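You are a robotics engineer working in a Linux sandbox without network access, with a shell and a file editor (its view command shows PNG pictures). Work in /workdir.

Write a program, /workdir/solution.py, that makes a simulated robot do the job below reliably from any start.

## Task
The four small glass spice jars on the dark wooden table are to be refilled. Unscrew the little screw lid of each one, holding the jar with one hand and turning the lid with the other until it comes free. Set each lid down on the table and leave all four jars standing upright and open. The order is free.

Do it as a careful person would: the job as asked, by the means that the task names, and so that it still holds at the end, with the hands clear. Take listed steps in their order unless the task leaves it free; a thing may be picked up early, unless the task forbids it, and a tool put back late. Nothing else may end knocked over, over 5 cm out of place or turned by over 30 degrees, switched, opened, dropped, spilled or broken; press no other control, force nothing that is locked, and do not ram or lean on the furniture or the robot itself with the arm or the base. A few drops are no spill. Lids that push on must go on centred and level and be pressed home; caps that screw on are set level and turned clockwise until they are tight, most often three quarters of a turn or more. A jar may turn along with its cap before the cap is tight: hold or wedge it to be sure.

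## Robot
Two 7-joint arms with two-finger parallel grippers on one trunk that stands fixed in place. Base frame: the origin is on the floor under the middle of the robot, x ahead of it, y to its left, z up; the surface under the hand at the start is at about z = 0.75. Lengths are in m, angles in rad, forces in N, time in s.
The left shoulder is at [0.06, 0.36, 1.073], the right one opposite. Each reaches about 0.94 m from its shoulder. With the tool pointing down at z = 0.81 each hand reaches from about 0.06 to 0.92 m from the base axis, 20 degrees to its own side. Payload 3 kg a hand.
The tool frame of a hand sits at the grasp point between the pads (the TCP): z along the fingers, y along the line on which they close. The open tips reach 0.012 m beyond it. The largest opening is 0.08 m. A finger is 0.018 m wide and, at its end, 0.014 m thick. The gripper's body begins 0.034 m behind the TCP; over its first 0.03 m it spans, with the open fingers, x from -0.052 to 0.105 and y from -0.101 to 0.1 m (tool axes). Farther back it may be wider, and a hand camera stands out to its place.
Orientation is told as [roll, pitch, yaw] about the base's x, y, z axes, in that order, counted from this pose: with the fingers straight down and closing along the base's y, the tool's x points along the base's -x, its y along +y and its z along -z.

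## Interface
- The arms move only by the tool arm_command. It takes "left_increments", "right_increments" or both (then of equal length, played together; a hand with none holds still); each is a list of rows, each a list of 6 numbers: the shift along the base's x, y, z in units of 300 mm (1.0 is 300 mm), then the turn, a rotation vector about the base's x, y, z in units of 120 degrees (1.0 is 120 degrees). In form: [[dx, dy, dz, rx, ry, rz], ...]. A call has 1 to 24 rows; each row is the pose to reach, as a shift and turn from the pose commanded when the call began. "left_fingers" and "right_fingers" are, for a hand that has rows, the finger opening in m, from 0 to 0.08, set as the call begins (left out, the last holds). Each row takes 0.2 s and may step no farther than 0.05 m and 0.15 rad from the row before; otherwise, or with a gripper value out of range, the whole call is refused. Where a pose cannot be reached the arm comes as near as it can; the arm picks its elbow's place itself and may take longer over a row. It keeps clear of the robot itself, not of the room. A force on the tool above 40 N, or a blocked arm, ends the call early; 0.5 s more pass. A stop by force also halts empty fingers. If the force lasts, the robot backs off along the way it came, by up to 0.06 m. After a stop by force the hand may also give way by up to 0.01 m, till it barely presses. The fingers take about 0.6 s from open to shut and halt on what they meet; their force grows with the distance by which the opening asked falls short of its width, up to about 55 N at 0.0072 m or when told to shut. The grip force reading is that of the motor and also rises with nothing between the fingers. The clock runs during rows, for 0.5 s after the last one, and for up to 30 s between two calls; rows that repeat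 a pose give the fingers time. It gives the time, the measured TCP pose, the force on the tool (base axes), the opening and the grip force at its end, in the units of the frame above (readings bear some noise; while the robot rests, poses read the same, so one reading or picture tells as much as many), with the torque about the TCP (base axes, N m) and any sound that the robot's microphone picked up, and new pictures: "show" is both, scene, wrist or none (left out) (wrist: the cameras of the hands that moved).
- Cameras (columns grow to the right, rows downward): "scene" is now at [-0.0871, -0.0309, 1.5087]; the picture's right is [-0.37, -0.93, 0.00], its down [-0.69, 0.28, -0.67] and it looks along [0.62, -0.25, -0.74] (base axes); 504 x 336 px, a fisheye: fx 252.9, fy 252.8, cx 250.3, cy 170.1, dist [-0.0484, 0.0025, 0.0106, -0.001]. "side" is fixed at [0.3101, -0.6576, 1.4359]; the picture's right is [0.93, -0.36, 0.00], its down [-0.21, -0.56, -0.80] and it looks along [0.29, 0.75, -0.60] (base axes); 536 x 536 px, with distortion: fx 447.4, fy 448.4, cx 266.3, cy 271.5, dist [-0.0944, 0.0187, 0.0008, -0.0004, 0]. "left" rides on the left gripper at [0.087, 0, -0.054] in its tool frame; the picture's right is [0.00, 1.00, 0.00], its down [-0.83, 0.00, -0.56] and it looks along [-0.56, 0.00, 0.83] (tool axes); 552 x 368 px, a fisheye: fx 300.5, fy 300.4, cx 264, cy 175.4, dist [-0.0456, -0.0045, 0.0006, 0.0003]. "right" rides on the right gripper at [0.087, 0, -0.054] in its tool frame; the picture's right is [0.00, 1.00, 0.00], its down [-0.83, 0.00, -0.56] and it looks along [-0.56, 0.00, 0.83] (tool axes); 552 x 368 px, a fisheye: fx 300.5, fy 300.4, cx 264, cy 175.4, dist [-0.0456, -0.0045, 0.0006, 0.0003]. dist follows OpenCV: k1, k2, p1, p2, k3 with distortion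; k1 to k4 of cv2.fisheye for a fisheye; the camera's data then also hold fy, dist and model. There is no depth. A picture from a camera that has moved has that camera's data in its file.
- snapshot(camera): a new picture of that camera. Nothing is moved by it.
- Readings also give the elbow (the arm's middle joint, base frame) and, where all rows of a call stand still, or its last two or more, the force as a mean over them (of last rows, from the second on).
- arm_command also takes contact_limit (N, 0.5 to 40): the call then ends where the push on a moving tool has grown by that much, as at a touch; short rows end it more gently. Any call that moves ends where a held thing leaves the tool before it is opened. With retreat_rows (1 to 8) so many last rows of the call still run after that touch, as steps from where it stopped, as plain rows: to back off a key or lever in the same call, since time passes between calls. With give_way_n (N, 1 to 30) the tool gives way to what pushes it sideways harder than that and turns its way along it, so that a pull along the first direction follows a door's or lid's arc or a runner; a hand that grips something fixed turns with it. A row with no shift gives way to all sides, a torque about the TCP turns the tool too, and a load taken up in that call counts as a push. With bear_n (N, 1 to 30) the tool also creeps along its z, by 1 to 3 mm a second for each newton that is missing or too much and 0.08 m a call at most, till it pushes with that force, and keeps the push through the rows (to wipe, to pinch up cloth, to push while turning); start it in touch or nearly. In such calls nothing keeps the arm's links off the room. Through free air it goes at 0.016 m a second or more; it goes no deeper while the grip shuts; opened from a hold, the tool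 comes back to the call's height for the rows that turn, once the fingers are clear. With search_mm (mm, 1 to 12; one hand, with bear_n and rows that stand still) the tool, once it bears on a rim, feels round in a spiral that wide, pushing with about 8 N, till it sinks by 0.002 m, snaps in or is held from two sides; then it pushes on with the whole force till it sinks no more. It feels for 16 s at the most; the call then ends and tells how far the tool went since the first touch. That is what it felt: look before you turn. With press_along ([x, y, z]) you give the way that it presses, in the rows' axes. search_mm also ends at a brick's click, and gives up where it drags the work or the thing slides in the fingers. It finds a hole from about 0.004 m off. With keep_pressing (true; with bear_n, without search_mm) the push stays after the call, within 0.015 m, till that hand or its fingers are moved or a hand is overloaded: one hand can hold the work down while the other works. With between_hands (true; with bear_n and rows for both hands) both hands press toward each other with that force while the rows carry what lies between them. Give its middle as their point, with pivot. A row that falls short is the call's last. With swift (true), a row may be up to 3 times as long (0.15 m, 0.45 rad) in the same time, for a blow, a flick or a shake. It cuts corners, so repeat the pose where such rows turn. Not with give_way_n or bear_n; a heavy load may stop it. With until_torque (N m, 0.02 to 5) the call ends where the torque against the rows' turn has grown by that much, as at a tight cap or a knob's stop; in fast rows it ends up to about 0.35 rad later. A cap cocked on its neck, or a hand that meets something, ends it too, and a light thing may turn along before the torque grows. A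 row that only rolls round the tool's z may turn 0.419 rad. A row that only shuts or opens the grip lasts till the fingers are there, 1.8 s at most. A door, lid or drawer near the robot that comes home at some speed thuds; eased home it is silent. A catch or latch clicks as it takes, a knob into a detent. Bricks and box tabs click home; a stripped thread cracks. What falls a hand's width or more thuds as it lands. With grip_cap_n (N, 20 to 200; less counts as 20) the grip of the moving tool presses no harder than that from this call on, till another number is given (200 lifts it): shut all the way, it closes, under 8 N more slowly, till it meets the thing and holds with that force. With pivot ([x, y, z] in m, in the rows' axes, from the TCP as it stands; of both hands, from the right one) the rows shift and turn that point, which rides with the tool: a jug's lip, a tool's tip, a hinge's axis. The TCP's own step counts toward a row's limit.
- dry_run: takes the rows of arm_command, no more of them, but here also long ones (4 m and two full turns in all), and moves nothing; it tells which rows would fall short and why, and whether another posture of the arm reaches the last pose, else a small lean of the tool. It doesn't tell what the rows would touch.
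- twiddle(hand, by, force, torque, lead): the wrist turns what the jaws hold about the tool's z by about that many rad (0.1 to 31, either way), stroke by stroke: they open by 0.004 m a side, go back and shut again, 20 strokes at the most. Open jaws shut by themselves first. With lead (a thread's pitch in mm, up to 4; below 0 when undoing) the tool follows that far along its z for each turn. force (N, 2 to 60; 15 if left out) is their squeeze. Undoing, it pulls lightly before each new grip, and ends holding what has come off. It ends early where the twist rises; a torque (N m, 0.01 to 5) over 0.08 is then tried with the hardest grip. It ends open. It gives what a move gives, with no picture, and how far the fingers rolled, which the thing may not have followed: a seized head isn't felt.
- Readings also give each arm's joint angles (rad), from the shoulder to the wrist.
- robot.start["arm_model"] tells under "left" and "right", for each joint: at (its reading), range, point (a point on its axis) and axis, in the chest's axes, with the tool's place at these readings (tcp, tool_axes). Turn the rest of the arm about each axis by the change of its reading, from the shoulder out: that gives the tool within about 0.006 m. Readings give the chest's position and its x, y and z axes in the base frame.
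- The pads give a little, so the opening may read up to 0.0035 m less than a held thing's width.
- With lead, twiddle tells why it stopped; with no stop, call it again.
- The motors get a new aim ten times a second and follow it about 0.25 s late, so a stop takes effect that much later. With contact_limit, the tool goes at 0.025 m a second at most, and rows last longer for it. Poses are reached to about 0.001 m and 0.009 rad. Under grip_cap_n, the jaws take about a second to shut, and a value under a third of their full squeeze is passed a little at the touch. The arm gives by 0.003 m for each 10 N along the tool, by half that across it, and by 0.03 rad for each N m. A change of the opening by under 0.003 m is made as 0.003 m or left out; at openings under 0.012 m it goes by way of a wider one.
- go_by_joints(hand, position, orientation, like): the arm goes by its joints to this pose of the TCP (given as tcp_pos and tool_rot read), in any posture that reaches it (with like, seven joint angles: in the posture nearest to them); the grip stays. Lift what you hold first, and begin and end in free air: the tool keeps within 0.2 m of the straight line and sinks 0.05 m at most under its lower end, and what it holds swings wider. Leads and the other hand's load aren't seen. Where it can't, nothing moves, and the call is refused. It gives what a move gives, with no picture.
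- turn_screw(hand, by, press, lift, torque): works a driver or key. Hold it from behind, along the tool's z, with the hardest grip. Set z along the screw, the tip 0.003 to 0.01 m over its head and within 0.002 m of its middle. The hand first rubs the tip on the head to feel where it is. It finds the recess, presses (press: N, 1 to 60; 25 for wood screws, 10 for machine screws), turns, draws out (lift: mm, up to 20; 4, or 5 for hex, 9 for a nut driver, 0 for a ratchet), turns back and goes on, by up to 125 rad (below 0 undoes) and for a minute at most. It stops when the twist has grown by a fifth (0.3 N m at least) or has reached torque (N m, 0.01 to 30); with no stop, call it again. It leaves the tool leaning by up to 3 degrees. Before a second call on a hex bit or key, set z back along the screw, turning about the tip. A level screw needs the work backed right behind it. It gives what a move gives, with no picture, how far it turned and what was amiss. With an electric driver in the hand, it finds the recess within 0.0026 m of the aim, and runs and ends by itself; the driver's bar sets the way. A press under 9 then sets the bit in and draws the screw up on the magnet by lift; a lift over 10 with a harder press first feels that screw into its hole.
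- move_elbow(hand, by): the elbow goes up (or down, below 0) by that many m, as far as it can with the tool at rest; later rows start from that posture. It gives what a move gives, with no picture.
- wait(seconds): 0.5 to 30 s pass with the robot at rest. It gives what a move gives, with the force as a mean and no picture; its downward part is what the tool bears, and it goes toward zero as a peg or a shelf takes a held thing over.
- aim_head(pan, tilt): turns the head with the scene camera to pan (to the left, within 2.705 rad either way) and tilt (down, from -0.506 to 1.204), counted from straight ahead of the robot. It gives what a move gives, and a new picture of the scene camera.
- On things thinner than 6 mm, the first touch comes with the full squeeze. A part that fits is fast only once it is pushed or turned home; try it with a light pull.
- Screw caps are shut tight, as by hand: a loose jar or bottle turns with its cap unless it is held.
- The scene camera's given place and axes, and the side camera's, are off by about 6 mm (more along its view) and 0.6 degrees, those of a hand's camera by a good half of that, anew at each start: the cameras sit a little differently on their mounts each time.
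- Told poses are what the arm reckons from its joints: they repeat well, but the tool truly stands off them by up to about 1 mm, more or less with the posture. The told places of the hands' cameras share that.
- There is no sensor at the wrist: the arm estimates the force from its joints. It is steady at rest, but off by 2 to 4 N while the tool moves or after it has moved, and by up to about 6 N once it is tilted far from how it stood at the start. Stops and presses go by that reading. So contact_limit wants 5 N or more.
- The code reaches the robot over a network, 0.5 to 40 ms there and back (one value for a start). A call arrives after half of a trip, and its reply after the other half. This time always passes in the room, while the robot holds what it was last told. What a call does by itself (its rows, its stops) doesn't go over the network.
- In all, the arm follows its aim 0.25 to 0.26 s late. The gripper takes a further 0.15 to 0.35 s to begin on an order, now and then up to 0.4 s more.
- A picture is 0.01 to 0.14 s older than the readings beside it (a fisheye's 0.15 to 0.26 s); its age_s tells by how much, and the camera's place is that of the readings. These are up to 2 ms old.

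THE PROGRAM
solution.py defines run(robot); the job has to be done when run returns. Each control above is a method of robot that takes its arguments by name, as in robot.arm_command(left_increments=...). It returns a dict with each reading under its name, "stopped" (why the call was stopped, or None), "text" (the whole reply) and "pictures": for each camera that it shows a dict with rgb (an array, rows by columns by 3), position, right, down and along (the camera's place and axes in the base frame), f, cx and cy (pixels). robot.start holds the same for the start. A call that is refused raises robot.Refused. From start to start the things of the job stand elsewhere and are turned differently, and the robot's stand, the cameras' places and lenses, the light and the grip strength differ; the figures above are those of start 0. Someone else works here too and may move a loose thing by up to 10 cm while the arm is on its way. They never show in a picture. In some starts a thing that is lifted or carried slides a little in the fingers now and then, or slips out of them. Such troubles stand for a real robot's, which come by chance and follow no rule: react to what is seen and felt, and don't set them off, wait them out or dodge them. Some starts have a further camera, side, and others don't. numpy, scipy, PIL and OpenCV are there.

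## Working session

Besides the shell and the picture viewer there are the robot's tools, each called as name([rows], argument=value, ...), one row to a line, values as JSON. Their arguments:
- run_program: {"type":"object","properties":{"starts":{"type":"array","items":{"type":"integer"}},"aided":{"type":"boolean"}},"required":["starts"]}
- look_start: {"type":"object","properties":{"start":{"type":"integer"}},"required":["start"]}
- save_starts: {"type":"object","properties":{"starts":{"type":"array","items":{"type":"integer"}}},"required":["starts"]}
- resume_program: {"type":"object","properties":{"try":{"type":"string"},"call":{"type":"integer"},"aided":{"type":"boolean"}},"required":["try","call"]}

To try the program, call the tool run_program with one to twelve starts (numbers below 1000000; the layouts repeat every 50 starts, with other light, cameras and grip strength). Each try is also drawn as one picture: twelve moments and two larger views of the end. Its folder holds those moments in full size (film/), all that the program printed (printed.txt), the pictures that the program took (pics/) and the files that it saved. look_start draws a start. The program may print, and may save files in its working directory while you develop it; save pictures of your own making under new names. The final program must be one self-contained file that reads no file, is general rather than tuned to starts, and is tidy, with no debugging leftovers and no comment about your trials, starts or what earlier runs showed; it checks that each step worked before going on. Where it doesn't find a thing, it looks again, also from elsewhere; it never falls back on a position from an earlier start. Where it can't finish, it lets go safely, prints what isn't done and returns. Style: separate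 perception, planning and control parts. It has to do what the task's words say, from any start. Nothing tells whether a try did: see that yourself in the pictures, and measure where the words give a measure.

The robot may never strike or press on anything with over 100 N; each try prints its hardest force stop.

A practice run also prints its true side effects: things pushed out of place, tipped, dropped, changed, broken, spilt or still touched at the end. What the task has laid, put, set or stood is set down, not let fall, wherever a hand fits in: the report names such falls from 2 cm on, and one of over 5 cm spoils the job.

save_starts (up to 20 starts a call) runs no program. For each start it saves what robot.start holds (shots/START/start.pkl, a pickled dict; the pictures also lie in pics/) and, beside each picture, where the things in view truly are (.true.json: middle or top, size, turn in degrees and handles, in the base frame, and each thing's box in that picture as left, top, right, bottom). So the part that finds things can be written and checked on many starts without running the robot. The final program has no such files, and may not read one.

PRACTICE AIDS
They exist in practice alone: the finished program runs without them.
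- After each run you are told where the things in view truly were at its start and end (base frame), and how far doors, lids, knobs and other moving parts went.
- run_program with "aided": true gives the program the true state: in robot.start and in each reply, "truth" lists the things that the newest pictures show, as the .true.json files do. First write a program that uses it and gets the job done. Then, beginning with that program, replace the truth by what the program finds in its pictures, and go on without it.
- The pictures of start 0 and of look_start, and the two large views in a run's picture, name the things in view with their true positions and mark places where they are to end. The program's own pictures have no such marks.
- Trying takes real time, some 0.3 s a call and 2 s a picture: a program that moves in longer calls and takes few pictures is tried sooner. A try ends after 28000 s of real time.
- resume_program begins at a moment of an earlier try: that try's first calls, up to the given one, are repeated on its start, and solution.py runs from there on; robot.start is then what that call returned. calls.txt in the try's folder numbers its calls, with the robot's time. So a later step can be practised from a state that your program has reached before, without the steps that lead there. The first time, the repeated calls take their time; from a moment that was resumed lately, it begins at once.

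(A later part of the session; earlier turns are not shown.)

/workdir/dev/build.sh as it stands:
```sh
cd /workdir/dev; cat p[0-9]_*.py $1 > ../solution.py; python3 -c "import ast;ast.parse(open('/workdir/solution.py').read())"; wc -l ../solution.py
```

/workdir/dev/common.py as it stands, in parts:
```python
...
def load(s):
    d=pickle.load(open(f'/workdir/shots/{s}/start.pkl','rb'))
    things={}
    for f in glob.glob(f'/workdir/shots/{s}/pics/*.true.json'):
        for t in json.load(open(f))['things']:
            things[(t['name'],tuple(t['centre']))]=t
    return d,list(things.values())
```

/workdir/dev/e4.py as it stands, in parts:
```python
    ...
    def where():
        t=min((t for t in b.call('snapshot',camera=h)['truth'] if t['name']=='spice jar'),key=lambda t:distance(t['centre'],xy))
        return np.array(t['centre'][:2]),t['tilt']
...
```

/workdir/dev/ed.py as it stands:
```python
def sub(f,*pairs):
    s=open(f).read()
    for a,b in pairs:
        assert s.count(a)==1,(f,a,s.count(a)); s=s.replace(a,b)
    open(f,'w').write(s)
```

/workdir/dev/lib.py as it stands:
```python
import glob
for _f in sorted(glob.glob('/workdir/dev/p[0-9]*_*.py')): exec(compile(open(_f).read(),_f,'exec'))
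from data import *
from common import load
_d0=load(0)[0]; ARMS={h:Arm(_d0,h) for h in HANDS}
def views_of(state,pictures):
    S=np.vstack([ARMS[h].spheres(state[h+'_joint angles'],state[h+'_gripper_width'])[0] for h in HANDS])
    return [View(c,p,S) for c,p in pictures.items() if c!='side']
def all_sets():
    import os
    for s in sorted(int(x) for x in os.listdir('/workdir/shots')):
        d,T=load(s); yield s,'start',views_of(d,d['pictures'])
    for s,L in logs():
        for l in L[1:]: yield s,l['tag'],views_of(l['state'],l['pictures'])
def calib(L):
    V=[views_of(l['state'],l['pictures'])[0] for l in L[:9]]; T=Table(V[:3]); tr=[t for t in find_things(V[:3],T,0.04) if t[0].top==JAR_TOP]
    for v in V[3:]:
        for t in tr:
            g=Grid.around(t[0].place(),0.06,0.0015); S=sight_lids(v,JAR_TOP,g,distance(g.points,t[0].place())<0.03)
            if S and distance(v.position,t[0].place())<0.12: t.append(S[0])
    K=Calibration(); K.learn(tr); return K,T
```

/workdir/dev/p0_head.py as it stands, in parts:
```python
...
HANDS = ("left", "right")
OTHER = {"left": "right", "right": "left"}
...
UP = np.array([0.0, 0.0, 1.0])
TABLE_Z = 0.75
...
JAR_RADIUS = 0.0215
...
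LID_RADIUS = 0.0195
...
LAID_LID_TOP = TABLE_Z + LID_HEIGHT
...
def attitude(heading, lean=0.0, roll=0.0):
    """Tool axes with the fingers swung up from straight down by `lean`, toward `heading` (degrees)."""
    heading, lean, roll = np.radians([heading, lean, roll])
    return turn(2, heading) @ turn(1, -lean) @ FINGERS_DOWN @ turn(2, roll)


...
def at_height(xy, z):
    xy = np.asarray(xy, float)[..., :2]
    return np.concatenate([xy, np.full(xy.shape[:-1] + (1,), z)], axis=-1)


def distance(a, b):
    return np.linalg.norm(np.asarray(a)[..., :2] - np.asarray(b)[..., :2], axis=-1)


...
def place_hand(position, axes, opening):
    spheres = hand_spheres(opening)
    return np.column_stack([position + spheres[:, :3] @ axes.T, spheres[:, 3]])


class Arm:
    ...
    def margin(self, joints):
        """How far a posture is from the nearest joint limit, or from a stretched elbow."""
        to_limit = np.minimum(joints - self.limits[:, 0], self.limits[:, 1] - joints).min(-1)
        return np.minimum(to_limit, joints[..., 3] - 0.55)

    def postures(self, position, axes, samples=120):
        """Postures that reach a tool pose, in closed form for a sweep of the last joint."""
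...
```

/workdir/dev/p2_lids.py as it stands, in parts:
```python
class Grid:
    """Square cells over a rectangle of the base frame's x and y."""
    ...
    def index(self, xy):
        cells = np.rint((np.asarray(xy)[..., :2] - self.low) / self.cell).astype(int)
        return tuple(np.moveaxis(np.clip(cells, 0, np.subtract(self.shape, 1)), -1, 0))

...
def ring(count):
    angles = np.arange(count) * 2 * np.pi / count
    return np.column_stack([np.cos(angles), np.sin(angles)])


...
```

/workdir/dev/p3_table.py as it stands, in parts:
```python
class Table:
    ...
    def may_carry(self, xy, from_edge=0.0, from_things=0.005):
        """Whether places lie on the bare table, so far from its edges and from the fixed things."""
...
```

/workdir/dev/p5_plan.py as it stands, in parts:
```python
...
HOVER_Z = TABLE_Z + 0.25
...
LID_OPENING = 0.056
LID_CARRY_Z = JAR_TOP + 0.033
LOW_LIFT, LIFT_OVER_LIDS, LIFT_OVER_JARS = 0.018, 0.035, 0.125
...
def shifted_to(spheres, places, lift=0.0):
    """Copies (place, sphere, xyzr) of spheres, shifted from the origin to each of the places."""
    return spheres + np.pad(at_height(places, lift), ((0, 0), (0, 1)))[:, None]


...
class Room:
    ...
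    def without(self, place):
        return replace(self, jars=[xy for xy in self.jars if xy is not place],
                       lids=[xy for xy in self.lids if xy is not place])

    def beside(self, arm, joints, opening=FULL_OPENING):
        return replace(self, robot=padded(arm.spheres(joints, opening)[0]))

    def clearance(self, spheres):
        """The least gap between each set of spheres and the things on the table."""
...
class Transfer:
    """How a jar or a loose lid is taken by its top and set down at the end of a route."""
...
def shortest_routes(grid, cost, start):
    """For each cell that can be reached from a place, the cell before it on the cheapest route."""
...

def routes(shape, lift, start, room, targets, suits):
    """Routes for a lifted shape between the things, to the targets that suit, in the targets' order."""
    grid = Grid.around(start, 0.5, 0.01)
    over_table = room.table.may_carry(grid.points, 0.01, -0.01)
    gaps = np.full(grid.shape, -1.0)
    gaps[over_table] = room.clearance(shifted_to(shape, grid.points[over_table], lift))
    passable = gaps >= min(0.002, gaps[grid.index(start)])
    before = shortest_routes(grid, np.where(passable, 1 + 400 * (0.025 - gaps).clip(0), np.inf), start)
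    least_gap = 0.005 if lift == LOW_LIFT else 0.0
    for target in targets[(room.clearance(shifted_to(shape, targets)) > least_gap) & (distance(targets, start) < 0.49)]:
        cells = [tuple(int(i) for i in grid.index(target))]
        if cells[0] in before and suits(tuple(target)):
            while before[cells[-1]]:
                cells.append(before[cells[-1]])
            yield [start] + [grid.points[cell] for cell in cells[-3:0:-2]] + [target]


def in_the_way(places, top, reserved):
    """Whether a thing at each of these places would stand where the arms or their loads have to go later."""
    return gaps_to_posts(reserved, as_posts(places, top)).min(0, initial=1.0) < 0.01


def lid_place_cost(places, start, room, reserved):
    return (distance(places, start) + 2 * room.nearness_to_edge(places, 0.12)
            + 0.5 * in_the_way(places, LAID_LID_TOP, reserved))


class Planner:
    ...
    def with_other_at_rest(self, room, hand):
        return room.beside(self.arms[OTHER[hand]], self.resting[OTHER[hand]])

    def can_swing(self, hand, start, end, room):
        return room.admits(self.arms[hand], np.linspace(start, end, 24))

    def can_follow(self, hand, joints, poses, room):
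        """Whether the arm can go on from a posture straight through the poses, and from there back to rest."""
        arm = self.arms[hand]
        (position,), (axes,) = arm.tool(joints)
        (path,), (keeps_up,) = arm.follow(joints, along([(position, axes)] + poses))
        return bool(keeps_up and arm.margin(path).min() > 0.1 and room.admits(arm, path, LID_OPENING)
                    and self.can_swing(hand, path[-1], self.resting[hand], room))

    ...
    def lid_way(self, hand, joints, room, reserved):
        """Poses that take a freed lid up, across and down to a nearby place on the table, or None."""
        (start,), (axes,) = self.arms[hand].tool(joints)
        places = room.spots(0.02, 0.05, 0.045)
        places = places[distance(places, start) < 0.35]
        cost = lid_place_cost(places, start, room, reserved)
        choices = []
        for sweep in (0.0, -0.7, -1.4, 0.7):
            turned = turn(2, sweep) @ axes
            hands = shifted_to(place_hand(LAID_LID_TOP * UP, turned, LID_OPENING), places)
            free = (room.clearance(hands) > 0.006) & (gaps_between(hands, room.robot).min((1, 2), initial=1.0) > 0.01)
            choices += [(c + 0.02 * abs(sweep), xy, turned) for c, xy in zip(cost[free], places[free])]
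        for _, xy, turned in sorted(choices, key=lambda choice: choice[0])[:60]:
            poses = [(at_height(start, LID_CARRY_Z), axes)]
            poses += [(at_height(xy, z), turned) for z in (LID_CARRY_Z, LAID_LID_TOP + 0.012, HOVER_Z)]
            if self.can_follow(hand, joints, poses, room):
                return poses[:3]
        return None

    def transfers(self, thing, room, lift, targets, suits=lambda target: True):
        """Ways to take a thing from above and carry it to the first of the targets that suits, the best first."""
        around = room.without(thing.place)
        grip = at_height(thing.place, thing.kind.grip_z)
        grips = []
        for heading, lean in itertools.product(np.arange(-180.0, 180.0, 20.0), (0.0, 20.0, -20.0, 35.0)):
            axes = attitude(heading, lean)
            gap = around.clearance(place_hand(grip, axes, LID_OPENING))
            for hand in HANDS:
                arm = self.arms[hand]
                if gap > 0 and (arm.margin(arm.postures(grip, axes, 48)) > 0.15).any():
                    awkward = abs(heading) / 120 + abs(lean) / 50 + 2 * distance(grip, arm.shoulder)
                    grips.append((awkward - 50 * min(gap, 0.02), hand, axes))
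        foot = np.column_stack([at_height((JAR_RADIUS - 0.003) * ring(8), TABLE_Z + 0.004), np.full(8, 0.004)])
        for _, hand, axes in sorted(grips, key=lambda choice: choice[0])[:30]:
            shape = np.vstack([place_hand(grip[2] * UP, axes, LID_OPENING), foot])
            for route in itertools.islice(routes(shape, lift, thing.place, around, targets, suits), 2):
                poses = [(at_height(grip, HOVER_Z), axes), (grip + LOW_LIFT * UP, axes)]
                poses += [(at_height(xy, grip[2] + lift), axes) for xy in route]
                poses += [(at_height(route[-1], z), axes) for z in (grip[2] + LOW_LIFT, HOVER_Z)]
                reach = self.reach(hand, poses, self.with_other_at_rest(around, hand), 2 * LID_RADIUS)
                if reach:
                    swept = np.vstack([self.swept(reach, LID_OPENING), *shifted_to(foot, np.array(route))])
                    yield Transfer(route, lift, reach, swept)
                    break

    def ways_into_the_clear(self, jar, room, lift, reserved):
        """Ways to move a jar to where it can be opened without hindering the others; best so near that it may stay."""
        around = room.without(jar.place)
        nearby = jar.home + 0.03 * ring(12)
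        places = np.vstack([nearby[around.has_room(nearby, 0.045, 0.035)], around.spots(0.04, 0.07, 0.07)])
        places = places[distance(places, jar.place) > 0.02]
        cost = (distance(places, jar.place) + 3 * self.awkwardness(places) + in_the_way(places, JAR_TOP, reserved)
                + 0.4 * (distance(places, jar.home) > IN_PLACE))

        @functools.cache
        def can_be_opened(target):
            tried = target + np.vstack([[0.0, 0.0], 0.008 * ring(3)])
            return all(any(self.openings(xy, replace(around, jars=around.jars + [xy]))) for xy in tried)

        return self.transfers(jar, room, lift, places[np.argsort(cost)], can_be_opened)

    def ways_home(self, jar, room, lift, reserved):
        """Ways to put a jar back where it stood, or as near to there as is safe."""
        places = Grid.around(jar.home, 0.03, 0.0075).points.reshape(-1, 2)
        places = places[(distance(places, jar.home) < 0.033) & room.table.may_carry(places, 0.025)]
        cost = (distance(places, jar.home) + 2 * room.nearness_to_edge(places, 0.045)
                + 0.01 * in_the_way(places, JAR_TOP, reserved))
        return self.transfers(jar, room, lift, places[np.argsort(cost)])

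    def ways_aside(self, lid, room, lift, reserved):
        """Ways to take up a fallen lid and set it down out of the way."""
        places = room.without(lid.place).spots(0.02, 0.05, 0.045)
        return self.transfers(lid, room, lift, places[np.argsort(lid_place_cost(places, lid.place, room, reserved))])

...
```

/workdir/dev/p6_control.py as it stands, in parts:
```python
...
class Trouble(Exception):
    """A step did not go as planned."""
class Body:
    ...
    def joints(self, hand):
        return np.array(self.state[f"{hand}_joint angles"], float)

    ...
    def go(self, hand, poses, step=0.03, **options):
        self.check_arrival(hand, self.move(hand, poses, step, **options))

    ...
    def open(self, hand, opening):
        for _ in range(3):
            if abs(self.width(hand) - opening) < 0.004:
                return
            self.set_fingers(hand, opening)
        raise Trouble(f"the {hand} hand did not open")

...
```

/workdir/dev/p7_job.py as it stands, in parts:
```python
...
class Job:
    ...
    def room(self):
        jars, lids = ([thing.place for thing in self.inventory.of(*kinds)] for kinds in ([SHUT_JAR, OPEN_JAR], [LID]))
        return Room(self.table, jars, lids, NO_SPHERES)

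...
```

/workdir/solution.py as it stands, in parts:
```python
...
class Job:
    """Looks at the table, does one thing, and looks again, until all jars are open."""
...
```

```bash
cd /workdir/dev && cat > /tmp/e5.py <<'EOF'
import sys; sys.path.insert(0,'/workdir/dev')
from ed import sub
s=open('p5_plan.py').read()
a=s.index('def routes('); b=s.index('def in_the_way(')
s=s[:a]+'''def routes(shape, lift, start, room, targets, suits):
    """Routes for a lifted shape between the things, to the targets that suit, in the targets' order."""
    grid = Grid.around(start, 0.6, 0.01)

    @functools.cache
    def cells_before():
        over_table = room.table.may_carry(grid.points, 0.01, -0.01)
        gaps = np.full(grid.shape, -1.0)
        gaps[over_table] = room.clearance(shifted_to(shape, grid.points[over_table], lift))
        passable = gaps >= min(0.002, max(gaps[grid.index(start)], -0.02))
        return shortest_routes(grid, np.where(passable, 1 + 400 * (0.025 - gaps).clip(0), np.inf), start)

    least_gap = 0.005 if lift == LOW_LIFT else 0.0
    for target in targets[(room.clearance(shifted_to(shape, targets)) > least_gap) & (distance(targets, start) < 0.59)]:
        cells = [tuple(int(i) for i in grid.index(target))]
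        if suits[0](target) and cells[0] in cells_before() and all(test(tuple(target)) for test in suits[1:]):
            while cells_before()[cells[-1]]:
                cells.append(cells_before()[cells[-1]])
            yield [start] + [grid.points[cell] for cell in cells[-3:0:-2]] + [target]


'''+s[b:]
# simpler: keep routes eager, filter the targets outside
a=s.index('def routes('); b=s.index('def in_the_way(')
s=s[:a]+'''def routes(shape, lift, start, room, targets):
    """Routes for a lifted shape between the things, to each of the targets that can be reached."""
    grid = Grid.around(start, 0.6, 0.01)

    @functools.cache
    def cells_before():
        over_table = room.table.may_carry(grid.points, 0.01, -0.01)
        gaps = np.full(grid.shape, -1.0)
        gaps[over_table] = room.clearance(shifted_to(shape, grid.points[over_table], lift))
        passable = gaps >= np.clip(gaps[grid.index(start)], -0.02, 0.002)
        return shortest_routes(grid, np.where(passable, 1 + 400 * (0.025 - gaps).clip(0), np.inf), start)

    for target in targets:
        cells = [tuple(int(i) for i in grid.index(target))]
        if distance(target, start) < 0.59 and cells[0] in cells_before():
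            while cells_before()[cells[-1]]:
                cells.append(cells_before()[cells[-1]])
            yield [start] + [grid.points[cell] for cell in cells[-3:0:-2]] + [target]


'''+s[b:]
a=s.index('    def transfers('); b=s.index('    def ways_into_the_clear(')
s=s[:a]+'''    def can_take_pose(self, hand, position, axes):
        arm = self.arms[hand]
        return bool((arm.margin(arm.postures(position, axes, samples=48)) > 0.15).any())

    def grips(self, thing, room, target):
        """The hands and attitudes with which a thing can be taken from above, the best for a target first."""
        grip = at_height(thing.place, thing.kind.grip_z)
        choices = []
        for heading, lean in itertools.product(np.arange(-180.0, 180.0, 20.0), (0.0, 20.0, -20.0, 35.0)):
            axes = attitude(heading, lean)
            gaps = room.clearance(shifted_to(place_hand(grip[2] * UP, axes, LID_OPENING), [thing.place, target]))
            for hand in HANDS:
                if gaps[0] > 0 and self.can_take_pose(hand, grip, axes):
                    awkward = abs(heading) / 120 + abs(lean) / 50 + 2 * distance(grip, self.arms[hand].shoulder)
                    choices.append((awkward - 50 * gaps.clip(-0.02, 0.02).sum(), hand, axes))
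        return [choice[1:] for choice in sorted(choices, key=lambda choice: choice[0])]

    def transfers(self, thing, room, lift, targets, suits=lambda target: True):
        """Ways to take a thing from above and carry it to the first of the targets that suits, the best first."""
        around, grip_z = room.without(thing.place), thing.kind.grip_z
        foot = np.column_stack([at_height((JAR_RADIUS - 0.003) * ring(8), TABLE_Z + 0.004), np.full(8, 0.004)])
        for hand, axes in self.grips(thing, around, targets[0]) if len(targets) else []:
            shape = np.vstack([place_hand(grip_z * UP, axes, LID_OPENING), foot])
            roomy = targets[around.clearance(shifted_to(shape, targets)) > (0.005 if lift == LOW_LIFT else 0.0)]
            in_reach = (xy for xy in roomy if self.can_take_pose(hand, at_height(xy, grip_z), axes))
            suitable = (route for route in routes(shape, lift, thing.place, around, in_reach) if suits(tuple(route[-1])))
            for route in itertools.islice(suitable, 2):
                ends = [[(at_height(xy, z), axes) for z in (HOVER_Z, grip_z + LOW_LIFT)] for xy in (route[0], route[-1])]
                poses = ends[0] + [(at_height(xy, grip_z + lift), axes) for xy in route] + ends[1][::-1]
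                reach = self.reach(hand, poses, self.with_other_at_rest(around, hand), 2 * LID_RADIUS)
                if reach:
                    swept = np.vstack([self.swept(reach, LID_OPENING), *shifted_to(foot, route)])
                    yield Transfer(route, lift, reach, swept)
                    break

'''+s[b:]
open('p5_plan.py','w').write(s)
EOF
python3 /tmp/e5.py; export OMP_NUM_THREADS=1 OPENBLAS_NUM_THREADS=1; (timeout 560 python3 t_plan.py 0 20 > /tmp/a.txt 2>&1 & timeout 560 python3 t_plan.py 20 40 > /tmp/b.txt 2>&1; wait); cat /tmp/a.txt /tmp/b.txt | sed -E 's/o[0-9][lr]-?[0-9]+ d[0-9]+( \|)? ?//g' | grep -v '^[0-9]* 4 [0-9]*s'
```

```text
0 4 M3r 147 | B3r 0 5s 
1 no frame
2 no frame
4 4 M2l 169 | B2l 0 8s 
8 4 M2l 172 | M1r 154 | B1r 0 | B2l 0 9s 
9 4 M0l 127 | M3r 37 | B0r 0 9s 
10 4 M3l 296 | B3l 0 9s 
11 4 M3r 323 | B3r 0 5s 
12 4 M2l 498 | B2l 0 5s 
13 4 M2l 110 | B2l 0 5s 
14 4 M0l 142 | M2l 177 | M1r 123 | B1r 0 | B2r 0 | B0l 0 9s 
15 4 M0l 30 | M3l 136 | M1l 30 | B3l 0 8s 
16 4 M2l 213 | B2l 0 4s 
17 4 M0l 477 | M3l 191 | B3l 7 | B0r 0 12s 
18 4 M3l 353 | M2l 184 | M0l 115 | M1l 30 | B0r 7 | B3l 0 | B2l 0 30s 
19 4 M3r 246 | B3r 15 6s 
22 4 M2l 339 | M3l 205 | M2r 495 | B2l 21 | B3r 0 25s 
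23 no frame
24 4 M3r 94 | M0l 39 | B3r 0 7s 
25 4 M2l 127 | B2l 0 7s 
26 4 M2l 284 | M3l 212 | M0r 189 | B0r 0 | B2r 0 17s ['the open jar at x = 0.48, y = -0.12']
27 4 M2l 133 | B2l 0 6s 
28 4 M3r 353 | B3r 8 12s 
29 4 M3l 198 | B3l 0 5s 
30 4 M2l 371 | M3r 191 | B3r 0 | B2l 0 9s 
31 4 M0l 398 | B0l 0 12s 
32 4 M2l 97 | B2l 0 9s 
33 4 M3r 235 | B3l 0 7s 
34 4 M2l 272 | M3l 415 | M1l 140 | M2l 524 | M0l 50 | NOWAY 14s ['the open jar at x = 0.60, y = 0.04', 'the open jar at x = 0.48, y = 0.16', 'the shut jar at x = 0.48, y = 0.00', 'the open jar at x = 0.60, y = -0.08']
36 4 M3r 30 | M2l 85 | M1r 159 | B1l 0 | B2l 0 15s 
37 no frame
38 4 M2l 122 | B2r 0 5s 
39 4 M3r 115 | M2l 132 | B2l 0 | B3r 0 7s 
```

```bash
cd /workdir/dev && cat > /tmp/e6.py <<'EOF'
import sys; sys.path.insert(0,'/workdir/dev')
from ed import sub
s=open('p5_plan.py').read()
a=s.index('def routes('); b=s.index('def in_the_way(')
s=s[:a]+'''class Passage:
    """The routes between the things that are open to a hand with its load, from where it takes the load."""

    RANGE = 0.6
    LOAD_FOOT = np.column_stack([at_height((JAR_RADIUS - 0.003) * ring(8), TABLE_Z + 0.004), np.full(8, 0.004)])

    def __init__(self, thing, axes, lift, room):
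        self.start, self.axes, self.lift, self.room = thing.place, axes, lift, room
        self.shape = np.vstack([place_hand(thing.kind.grip_z * UP, axes, LID_OPENING), self.LOAD_FOOT])

    def gaps(self, places, lift=0.0):
        return self.room.clearance(shifted_to(self.shape, places, lift))

    @functools.cached_property
    def _map(self):
        grid = Grid.around(self.start, self.RANGE, 0.01)
        over_table = self.room.table.may_carry(grid.points, 0.01, -0.01)
        gaps = np.full(grid.shape, -1.0)
        gaps[over_table] = self.gaps(grid.points[over_table], self.lift)
        passable = gaps >= np.clip(gaps[grid.index(self.start)], -0.02, 0.002)
        return grid, shortest_routes(grid, np.where(passable, 1 + 400 * (0.025 - gaps).clip(0), np.inf), self.start)

    def route(self, target):
        """The places on the way to a target, or None."""
        grid, before = self._map
        cells = [tuple(int(i) for i in grid.index(target))]
        if distance(target, self.start) > self.RANGE or cells[0] not in before:
            return None
        while before[cells[-1]]:
            cells.append(before[cells[-1]])
        return [self.start] + [grid.points[cell] for cell in cells[-3:0:-2]] + [target]


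'''+s[b:]
a=s.index('    def can_take_pose('); b=s.index('    def ways_into_the_clear(')
s=s[:a]+'''    def transfers(self, thing, room, lift, targets, costs, suits=lambda target: True):
        """Ways to take a thing from above and carry it to a target that suits, the best first; one for each grip."""
        around, grip_z = room.without(thing.place), thing.kind.grip_z
        grip = at_height(thing.place, grip_z)
        choices = []
        for heading, lean in itertools.product(np.arange(-180.0, 180.0, 20.0), (0.0, 20.0, -20.0, 35.0)):
            passage = Passage(thing, attitude(heading, lean), lift, around)
            gap = around.clearance(place_hand(grip, passage.axes, LID_OPENING))
            for hand in HANDS:
                if gap > 0 and self.can_take_pose(hand, grip, passage.axes):
                    gaps = passage.gaps(targets)
                    awkward = abs(heading) / 120 + abs(lean) / 50 + 2 * distance(grip, self.arms[hand].shoulder)
                    total = costs + awkward - 60 * min(gap, 0.02) - 40 * np.minimum(gaps, 0.02)
                    choices += [(total[k], hand, passage, targets[k]) for k in np.flatnonzero(gaps > 0.001)]
        tries_left = {(hand, passage): 4 for _, hand, passage, _ in choices}
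        for _, hand, passage, target in sorted(choices, key=lambda choice: choice[0]):
            if not tries_left[hand, passage] or not self.can_take_pose(hand, at_height(target, grip_z), passage.axes):
                continue
            route = suits(tuple(target)) and passage.route(target)
            if route:
                ends = [[at_height(xy, z) for z in (HOVER_Z, grip_z + LOW_LIFT)] for xy in (grip, target)]
                way = ends[0] + [at_height(xy, grip_z + lift) for xy in route] + ends[1][::-1]
                reach = self.reach(hand, [(position, passage.axes) for position in way],
                                   self.with_other_at_rest(around, hand), 2 * LID_RADIUS)
                tries_left[hand, passage] = 0 if reach else tries_left[hand, passage] - 1
                if reach:
                    swept = np.vstack([self.swept(reach, LID_OPENING), *shifted_to(passage.LOAD_FOOT, route)])
                    yield Transfer(route, lift, reach, swept)

'''+s[b:]
open('p5_plan.py','w').write(s)
sub('p5_plan.py',
('''    def can_swing(''','''    def can_take_pose(self, hand, position, axes):
        arm = self.arms[hand]
        return bool((arm.margin(arm.postures(position, axes, samples=48)) > 0.15).any())

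    def can_swing('''),
('places[np.argsort(cost)], can_be_opened)','places, 5 * cost, can_be_opened)'),
('''        return self.transfers(jar, room, lift, places[np.argsort(cost)])''','''        return self.transfers(jar, room, lift, places, 30 * cost)'''),
('places[np.argsort(lid_place_cost(places, lid.place, room, reserved))])','places, 5 * lid_place_cost(places, lid.place, room, reserved))'),
('''            choices += [(c + 0.02 * abs(sweep), xy, turned) for c, xy in zip(cost[free], places[free])]
        for _, xy, turned in sorted(choices, key=lambda choice: choice[0])[:60]:
            poses = [(at_height(start, LID_CARRY_Z), axes)]
            poses += [(at_height(xy, z), turned) for z in (LID_CARRY_Z, LAID_LID_TOP + 0.012, HOVER_Z)]
            if self.can_follow(hand, joints, poses, room):
                return poses[:3]
        return None
''','''            choices += [(cost[k] + 0.02 * abs(sweep), k, turned, free) for k in np.flatnonzero(free)]
        for _, k, turned, untried in sorted(choices, key=lambda choice: choice[0]):
            if untried[k]:
                untried &= distance(places, places[k]) > 0.03
                poses = [(at_height(start, LID_CARRY_Z), axes)]
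                poses += [(at_height(places[k], z), turned) for z in (LID_CARRY_Z, LAID_LID_TOP + 0.012, HOVER_Z)]
                if self.can_take_pose(hand, *poses[2]) and self.can_follow(hand, joints, poses, room):
                    return poses[:3]
        return None
'''))
EOF
python3 /tmp/e6.py; cat > tp.sh <<'EOF'
export OMP_NUM_THREADS=1 OPENBLAS_NUM_THREADS=1; (timeout 560 python3 t_plan.py 0 20 $1 > /tmp/a.txt 2>&1 & timeout 560 python3 t_plan.py 20 40 $1 > /tmp/b.txt 2>&1; wait); cat /tmp/a.txt /tmp/b.txt | sed -E 's/o[0-9][lr]-?[0-9]+ d[0-9]+( \|)? ?//g' | grep -v '^[0-9]* 4 [0-9]*s *$' | grep -v frame
EOF
sh tp.sh
```

```text
0 4 M3r 147 | B3r 0 6s 
4 4 M2l 169 | B2l 0 10s 
8 4 M2l 172 | M1l 342 | B1l 11 | B2l 0 8s 
9 4 M0l 127 | M3r 37 | B0r 8 10s 
10 4 M3l 296 | B3l 11 7s 
11 4 M3r 323 | B3r 0 5s 
12 4 M2l 498 | B2l 0 6s 
13 4 M2l 110 | B2l 0 5s 
14 4 M0l 142 | M2l 177 | M1r 123 | B1r 0 | B2r 0 | B0l 0 11s 
15 4 M0l 30 | M3l 136 | M1l 30 | B3l 0 8s 
16 4 M2l 213 | B2l 0 4s 
17 4 M0l 477 | M3l 191 | B3l 0 | B0r 0 13s 
18 4 M3l 353 | M2l 501 | B2r 0 | B3l 0 10s 
19 4 M3r 246 | B3r 17 6s 
22 4 M2l 339 | M3r 392 | B3r 8 | B2l 17 9s 
24 4 M3r 94 | M0l 39 | B3r 0 7s 
25 4 M2l 127 | B2l 15 7s 
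26 4 M2l 284 | M3r 369 | B3r 0 | B2r 0 10s 
27 4 M2l 133 | B2l 0 6s 
28 4 M3r 353 | B3r 8 14s 
29 4 M3l 198 | B3l 0 5s 
30 4 M2l 371 | M3r 191 | B3r 0 | B2l 8 9s 
31 4 M0l 398 | B0l 0 13s 
32 4 M2l 97 | B2l 0 11s 
33 4 M3r 235 | B3l 0 8s 
34 4 M2l 272 | M3l 415 | M1r 330 | B1r 0 | B3l 7 | B2l 0 LIFT 0.035 12s 
36 4 M3r 30 | M2l 85 | M1r 159 | B1l 0 | B2l 0 13s 
38 4 M2l 122 | B2r 0 6s 
39 4 M3r 115 | M2l 132 | B2l 0 | B3r 0 8s 
```

```bash
cd /workdir/dev && sh build.sh dbg.py
```

```text
1563 ../solution.py
```

run_program(starts=[100,114,122,101], aided=true)

```text
start 100: the program ran to its end; ended at 478 s after 296 calls; force stops 0; side effects: none; picture: runs/012_start100/film.png
truly, at the start (base frame, m): spice jar middle [0.486, 0.12, 0.8], turned 124.0 degrees; spice jar middle [0.492, -0.051, 0.8], turned -77.0 degrees; spice jar middle [0.609, 0.015, 0.8], turned 79.0 degrees; spice jar middle [0.82, -0.206, 0.8], turned -10.0 degrees; lid middle [0.486, 0.12, 0.844], turned 124.0 degrees; lid middle [0.609, 0.015, 0.844], turned 79.0 degrees; lid middle [0.492, -0.051, 0.844], turned -77.0 degrees; lid middle [0.82, -0.206, 0.844], turned -10.0 degrees; quince middle [0.864, 0.326, 0.795], turned -169.0 degrees; pumpkin middle [0.502, 0.543, 0.837], turned -86.0 degrees; quince middle [0.855, 0.422, 0.797], turned -152.0 degrees; walnut middle [0.887, 0.07, 0.772], turned -93.0 degrees; walnut middle [0.945, 0.161, 0.772], turned 73.0 degrees; quince middle [0.957, 0.332, 0.797], turned -17.0 degrees; quince middle [0.849, 0.516, 0.797], turned -50.0 degrees; walnut middle [0.929, 0.07, 0.771], turned -166.0 degrees
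truly, at the end (base frame, m): spice jar middle [0.486, 0.12, 0.8], turned 124.0 degrees; spice jar middle [0.49, -0.051, 0.8], turned -76.0 degrees; spice jar middle [0.608, 0.015, 0.8], turned 79.0 degrees; spice jar middle [0.827, -0.207, 0.8], turned -6.0 degrees
All four jars stand open, and their lids lie on the table.

start 114: the program ran to its end; ended at 613 s after 394 calls; force stops 0; side effects: none; picture: runs/012_start114/film.png
truly, at the start (base frame, m): spice jar middle [0.614, 0.186, 0.8], turned 15.0 degrees; spice jar middle [0.593, -0.113, 0.8], turned 141.0 degrees; spice jar middle [0.62, 0.106, 0.8], turned 144.0 degrees; spice jar middle [0.57, -0.226, 0.8], turned 120.0 degrees; lid middle [0.57, -0.226, 0.844], turned 120.0 degrees; lid middle [0.614, 0.186, 0.844], turned 15.0 degrees; lid middle [0.62, 0.106, 0.844], turned 144.0 degrees; lid middle [0.593, -0.113, 0.844], turned 141.0 degrees; pumpkin middle [0.511, 0.35, 0.837], turned -91.0 degrees; walnut middle [0.849, -0.239, 0.771], turned 179.0 degrees; walnut middle [0.861, -0.286, 0.771], turned 28.0 degrees; walnut middle [0.851, -0.156, 0.772], turned -98.0 degrees; walnut middle [0.886, -0.21, 0.771], turned 28.0 degrees; walnut middle [0.905, -0.255, 0.771], turned -172.0 degrees; quince middle [0.852, 0.197, 0.797], turned -157.0 degrees; walnut middle [0.893, -0.16, 0.771], turned -171.0 degrees
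truly, at the end (base frame, m): spice jar middle [0.616, 0.184, 0.8], turned 15.0 degrees; spice jar middle [0.594, -0.114, 0.8], turned 137.0 degrees; spice jar middle [0.621, 0.105, 0.8], turned 141.0 degrees; spice jar middle [0.57, -0.227, 0.8], turned 120.0 degrees; pumpkin middle [0.511, 0.35, 0.837], turned -91.0 degrees
Looking again, because the right hand did not arrive: stopped in row 6 (right hand): the held thing left the tool; the commanded pose is now the measured one.
All four jars stand open, and their lids lie on the table.

start 122: the program ran to its end; ended at 564 s after 336 calls; force stops 0; side effects: none; picture: runs/012_start122/film.png
truly, at the start (base frame, m): spice jar middle [0.429, 0.051, 0.8], turned -121.0 degrees; spice jar middle [0.507, 0.004, 0.8], turned -79.0 degrees; spice jar middle [0.668, 0.338, 0.8], turned 110.0 degrees; spice jar middle [0.743, 0.026, 0.8], turned -44.0 degrees; lid middle [0.507, 0.004, 0.844], turned -79.0 degrees; pumpkin middle [0.498, 0.414, 0.837], turned -91.0 degrees; lid middle [0.429, 0.051, 0.844], turned -121.0 degrees; lid middle [0.668, 0.338, 0.844], turned 110.0 degrees; lid middle [0.743, 0.026, 0.844], turned -44.0 degrees; walnut middle [0.835, -0.094, 0.772], turned -99.0 degrees; walnut middle [0.832, -0.177, 0.771], turned 179.0 degrees; walnut middle [0.857, -0.053, 0.771], turned -79.0 degrees; walnut middle [0.844, -0.224, 0.771], turned 28.0 degrees; walnut middle [0.87, -0.148, 0.771], turned 27.0 degrees; walnut middle [0.877, -0.098, 0.771], turned -172.0 degrees
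truly, at the end (base frame, m): spice jar middle [0.429, 0.051, 0.8], turned -121.0 degrees; spice jar middle [0.503, 0.003, 0.8], turned -80.0 degrees; spice jar middle [0.667, 0.33, 0.8], turned 109.0 degrees; spice jar middle [0.743, 0.027, 0.8], turned -44.0 degrees; pumpkin middle [0.498, 0.414, 0.837], turned -91.0 degrees
All four jars stand open, and their lids lie on the table.

start 101: the program ran to its end; ended at 476 s after 294 calls; force stops 0; side effects: none; picture: runs/012_start101/film.png
truly, at the start (base frame, m): spice jar middle [0.464, -0.068, 0.8], turned -87.0 degrees; spice jar middle [0.422, -0.22, 0.8], turned -148.0 degrees; spice jar middle [0.621, -0.096, 0.8], turned 1.0 degrees; spice jar middle [0.735, -0.074, 0.8], turned -169.0 degrees; lid middle [0.422, -0.22, 0.844], turned -148.0 degrees; lid middle [0.621, -0.096, 0.844], turned 1.0 degrees; lid middle [0.735, -0.074, 0.844], turned -169.0 degrees; lid middle [0.464, -0.068, 0.844], turned -87.0 degrees; walnut middle [0.864, 0.101, 0.772], turned -91.0 degrees; walnut middle [0.88, 0.145, 0.771], turned -72.0 degrees; quince middle [0.832, 0.357, 0.795], turned -167.0 degrees; walnut middle [0.906, 0.103, 0.771], turned -164.0 degrees; walnut middle [0.919, 0.194, 0.772], turned 75.0 degrees; walnut middle [0.872, 0.019, 0.771], turned -174.0 degrees; walnut middle [0.906, 0.053, 0.771], turned 35.0 degrees; walnut crate middle [0.928, 0.089, 0.785], turned -84.0 degrees
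truly, at the end (base frame, m): spice jar middle [0.464, -0.068, 0.8], turned -85.0 degrees; spice jar middle [0.423, -0.221, 0.8], turned -145.0 degrees; spice jar middle [0.621, -0.097, 0.8], turned 5.0 degrees; spice jar middle [0.738, -0.065, 0.8], turned -171.0 degrees
All four jars stand open, and their lids lie on the table.
```

```bash
cd /workdir/runs/012_start114 && n=$(grep -n "left the tool" trace.txt | head -1 | cut -d: -f1); sed -n "$((n-12)),$((n+10))p" trace.txt | cut -c1-260; echo; grep -h "SIGHT.*open jar" ../012_*/trace.txt | cut -c1-100; grep -h -A3 "SIGHT.*open jar" ../012_*/trace.txt | grep -o " w=0.03[0-9]*" | sort | uniq -c
```

```text
    t=530.1 rest go_ r p=[0.3998, -0.3304, 1.2299] F=[-0.6, 1.6, 0.8] Tz=0.14 w=0.0562 oF=[0.2, -1.0, 0.9] ow=0.0701  
    truth [('s', [0.52, 0.081, 0.8], 0), ('s', [0.594, -0.114, 0.8], 0), ('s', [0.521, -0.041, 0.8], 0), ('s', [0.57, -0.227, 0.8], 0)]
SURVEY t=531 O[0.523, -0.042]3:1.24 O[0.594, -0.113]3:1.23 O[0.571, -0.226]3:0.86 O[0.52, 0.082]3:0.95 L[0.679, -0.28]3:1.55 L[0.541, -0.159]3:1.41 L[0.62, -0.038]3:1.01 L[0.458, -0.18]2:0.84
TRANSFER right open jar lift 0.018 [0.523, -0.042] -> [0.62, 0.105] z-axis [0.0, 0.0, -1.0]
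    t=534.9 transfer go_ r p=[0.5229, -0.0421, 0.9994] F=[0.3, 0.6, -0.6] Tz=0.17 w=0.0562 oF=[-0.3, -2.1, 0.9] ow=0.0701  
    t=536.0 transfer arm r p=[0.5232, -0.0416, 0.9576] F=[-1.5, 1.3, 1.0] Tz=-0.05 w=0.0562 oF=[-0.5, -1.9, 1.0] ow=0.0701  
SIGHT right open jar [0.521, -0.04] d=[-2.0, 2.0] q=0.87
    t=538.3 transfer arm r p=[0.5212, -0.0403, 0.8883] F=[0.0, 2.1, -0.9] Tz=0.27 w=0.0562 oF=[-0.6, -2.0, 0.6] ow=0.0701  
SIGHT right open jar [0.52, -0.04] d=[-1.0, 0.0] q=0.89
    t=541.4 transfer arm r p=[0.5203, -0.0401, 0.8482] F=[-1.1, 0.6, 0.8] Tz=0.06 w=0.0562 oF=[-0.2, -2.0, 0.3] ow=0.0701  
    t=543.0 transfer arm r p=[0.5203, -0.0401, 0.8483] F=[-1.1, 0.3, 1.0] Tz=0.06 w=0.0329 oF=[-0.1, -2.0, 0.4] ow=0.0701  
    t=544.3 transfer arm r p=[0.52, -0.0404, 0.866] F=[0.9, 0.0, -3.1] Tz=-0.08 w=0.0329 oF=[-0.2, -2.0, 0.4] ow=0.0701  
    t=545.7 transfer arm r p=[0.5534, -0.0018, 0.8648] F=[-0.3, 2.3, 1.0] Tz=0.13 w=0.0215 oF=[0.2, -1.4, 0.5] ow=0.0701 stopped in row 6 (right hand): the held thing left the tool; the commanded pose is now the measured one 
    t=546.8 transfer arm r p=[0.5532, -0.002, 0.8651] F=[-1.0, 2.3, 1.0] Tz=0.07 w=0.0276 oF=[0.3, -1.3, 0.6] ow=0.0701  
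    t=547.9 transfer arm r p=[0.5532, -0.002, 0.8651] F=[-1.0, 2.2, 1.0] Tz=0.08 w=0.0555 oF=[0.2, -1.3, 0.7] ow=0.0701  
    t=549.8 transfer arm r p=[0.5532, -0.0023, 0.9997] F=[1.5, 1.8, 0.2] Tz=-0.12 w=0.0555 oF=[0.5, -1.2, 0.6] ow=0.0701  
    t=552.0 rest go_ r p=[0.4, -0.3303, 1.23] F=[0.8, 0.1, -0.2] Tz=0.05 w=0.0555 oF=[0.3, -1.5, 0.2] ow=0.0701  
Looking again, because the right hand did not arrive: stopped in row 6 (right hand): the held thing left the tool; the commanded pose is now the measured one.
    truth [('s', [0.52, 0.081, 0.8], 0), ('s', [0.594, -0.114, 0.8], 0), ('s', [0.539, -0.025, 0.8], 0), ('s', [0.57, -0.227, 0.8], 0)]
SURVEY t=553 O[0.541, -0.026]3:1.13 O[0.594, -0.113]3:1.17 O[0.571, -0.226]3:0.81 O[0.52, 0.082]3:0.93 L[0.679, -0.28]3:1.51 L[0.541, -0.16]3:1.48 L[0.62, -0.039]3:0.78 L[0.458, -0.18]2:0.86
TRANSFER right open jar lift 0.018 [0.541, -0.026] -> [0.62, 0.105] z-axis [0.0, 0.0, -1.0]
    t=557.1 transfer go_ r p=[0.5411, -0.0258, 0.9995] F=[0.0, -1.1, 0.7] Tz=-0.2 w=0.0555 oF=[0.3, -1.1, 0.7] ow=0.0701  
    t=558.2 transfer arm r p=[0.541, -0.0258, 0.9575] F=[-0.6, 1.0, -0.4] Tz=0.05 w=0.0555 oF=[0.2, -1.3, 0.7] ow=0.0701  

SIGHT right open jar [0.677, -0.163] d=[-2.0, 0.0] q=0.80
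SIGHT right open jar [0.677, -0.162] d=[0.0, 1.0] q=0.84
SIGHT right open jar [0.596, 0.08] d=[0.0, -1.0] q=0.78
SIGHT right open jar [0.595, 0.081] d=[-1.0, 1.0] q=0.89
SIGHT right open jar [0.679, -0.201] d=[-2.0, 1.0] q=0.80
SIGHT right open jar [0.679, -0.2] d=[0.0, 1.0] q=0.93
SIGHT right open jar [0.521, -0.04] d=[-2.0, 2.0] q=0.87
SIGHT right open jar [0.52, -0.04] d=[-1.0, 0.0] q=0.89
SIGHT right open jar [0.539, -0.025] d=[-2.0, 1.0] q=0.87
SIGHT right open jar [0.539, -0.024] d=[0.0, 1.0] q=0.89
SIGHT left open jar [0.518, 0.083] d=[-2.0, 1.0] q=0.74
SIGHT left open jar [0.517, 0.082] d=[-1.0, -1.0] q=0.76
SIGHT left open jar [0.44, 0.161] d=[-1.0, 2.0] q=0.58
SIGHT left open jar [0.439, 0.16] d=[-1.0, -1.0] q=0.66
SIGHT left open jar [0.638, 0.002] d=[0.0, 2.0] q=0.81
SIGHT left open jar [0.639, 0.0] d=[1.0, -2.0] q=0.87
      2  w=0.0322
      2  w=0.0325
      6  w=0.0327
      4  w=0.0329
      2  w=0.0331
```

View /workdir/runs/012_start114/film.png

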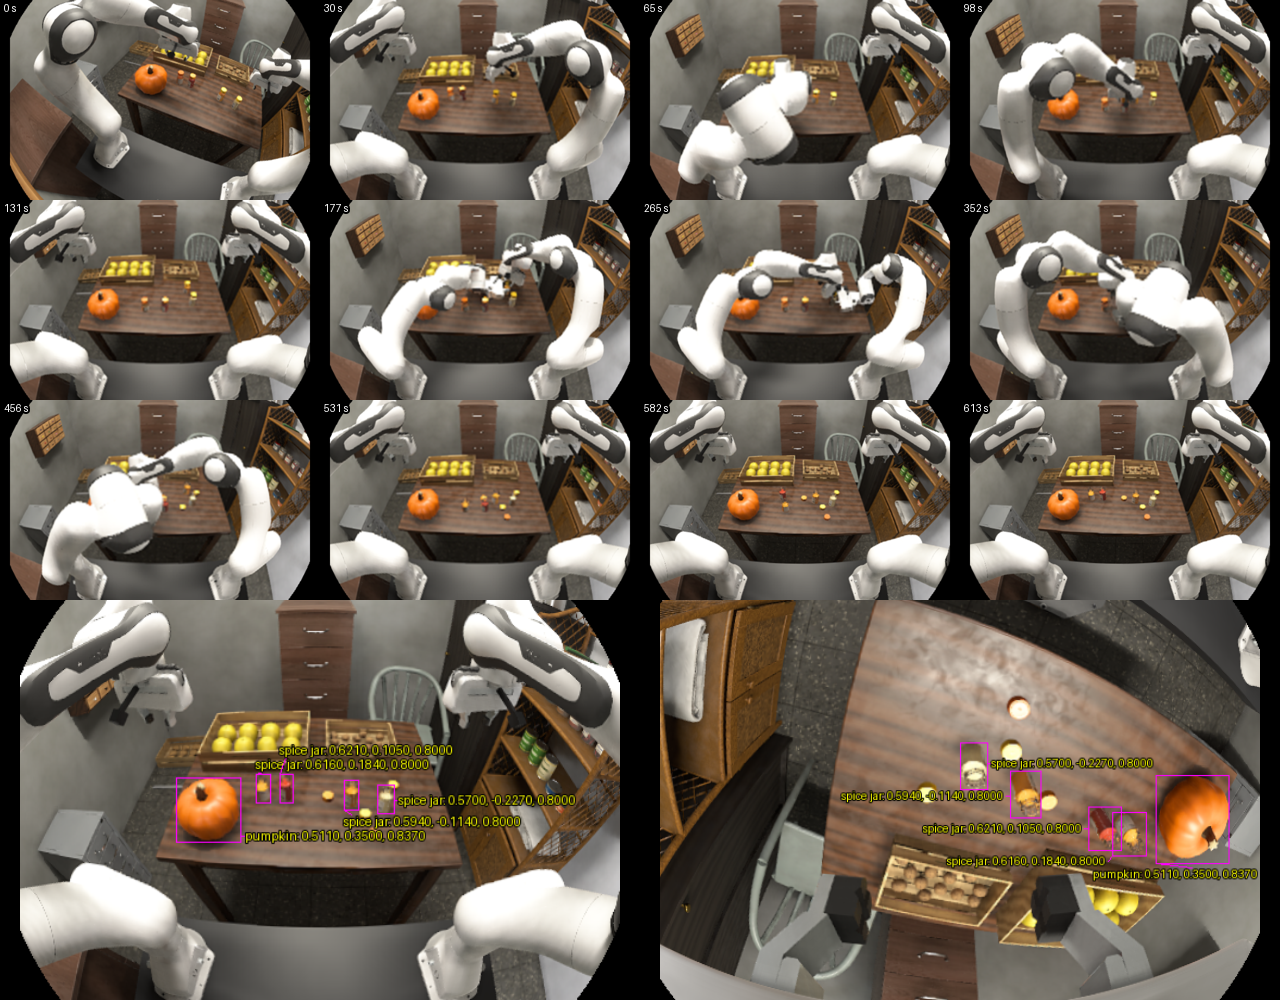

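```bash
cd /workdir/dev && cat > e6.py <<'EOF'

_lay=Job.lay_lid_down; _N=[0]
def _drop(self,hand,reserved):
    _N[0]+=1
    if _N[0]>4: return _lay(self,hand,reserved)
    holder=OTHER[hand]; b=self.body
    room=self.room().beside(b.arms[holder],b.joints(holder),2*JAR_RADIUS)
    way=self.planner.lid_way(hand,b.joints(hand),room,reserved)
    b.go(hand,way[:1],0.008)
    u=way[1][0]-way[0][0]; u/=np.linalg.norm(u)
    if _N[0]==3: b.go(hand,[(way[0][0]+0.025*u,way[0][1])])
    if _N[0]==2: b.go(hand,[(way[0][0]+0.05*u,way[0][1])])
    if _N[0]==1: b.go(hand,way[1:2])
    b.open(hand,0.056)
    raise Trouble('TEST DROP %d'%_N[0])
Job.lay_lid_down=_drop
EOF
sh build.sh "dbg.py e6.py"
```

```text
1579 ../solution.py
```

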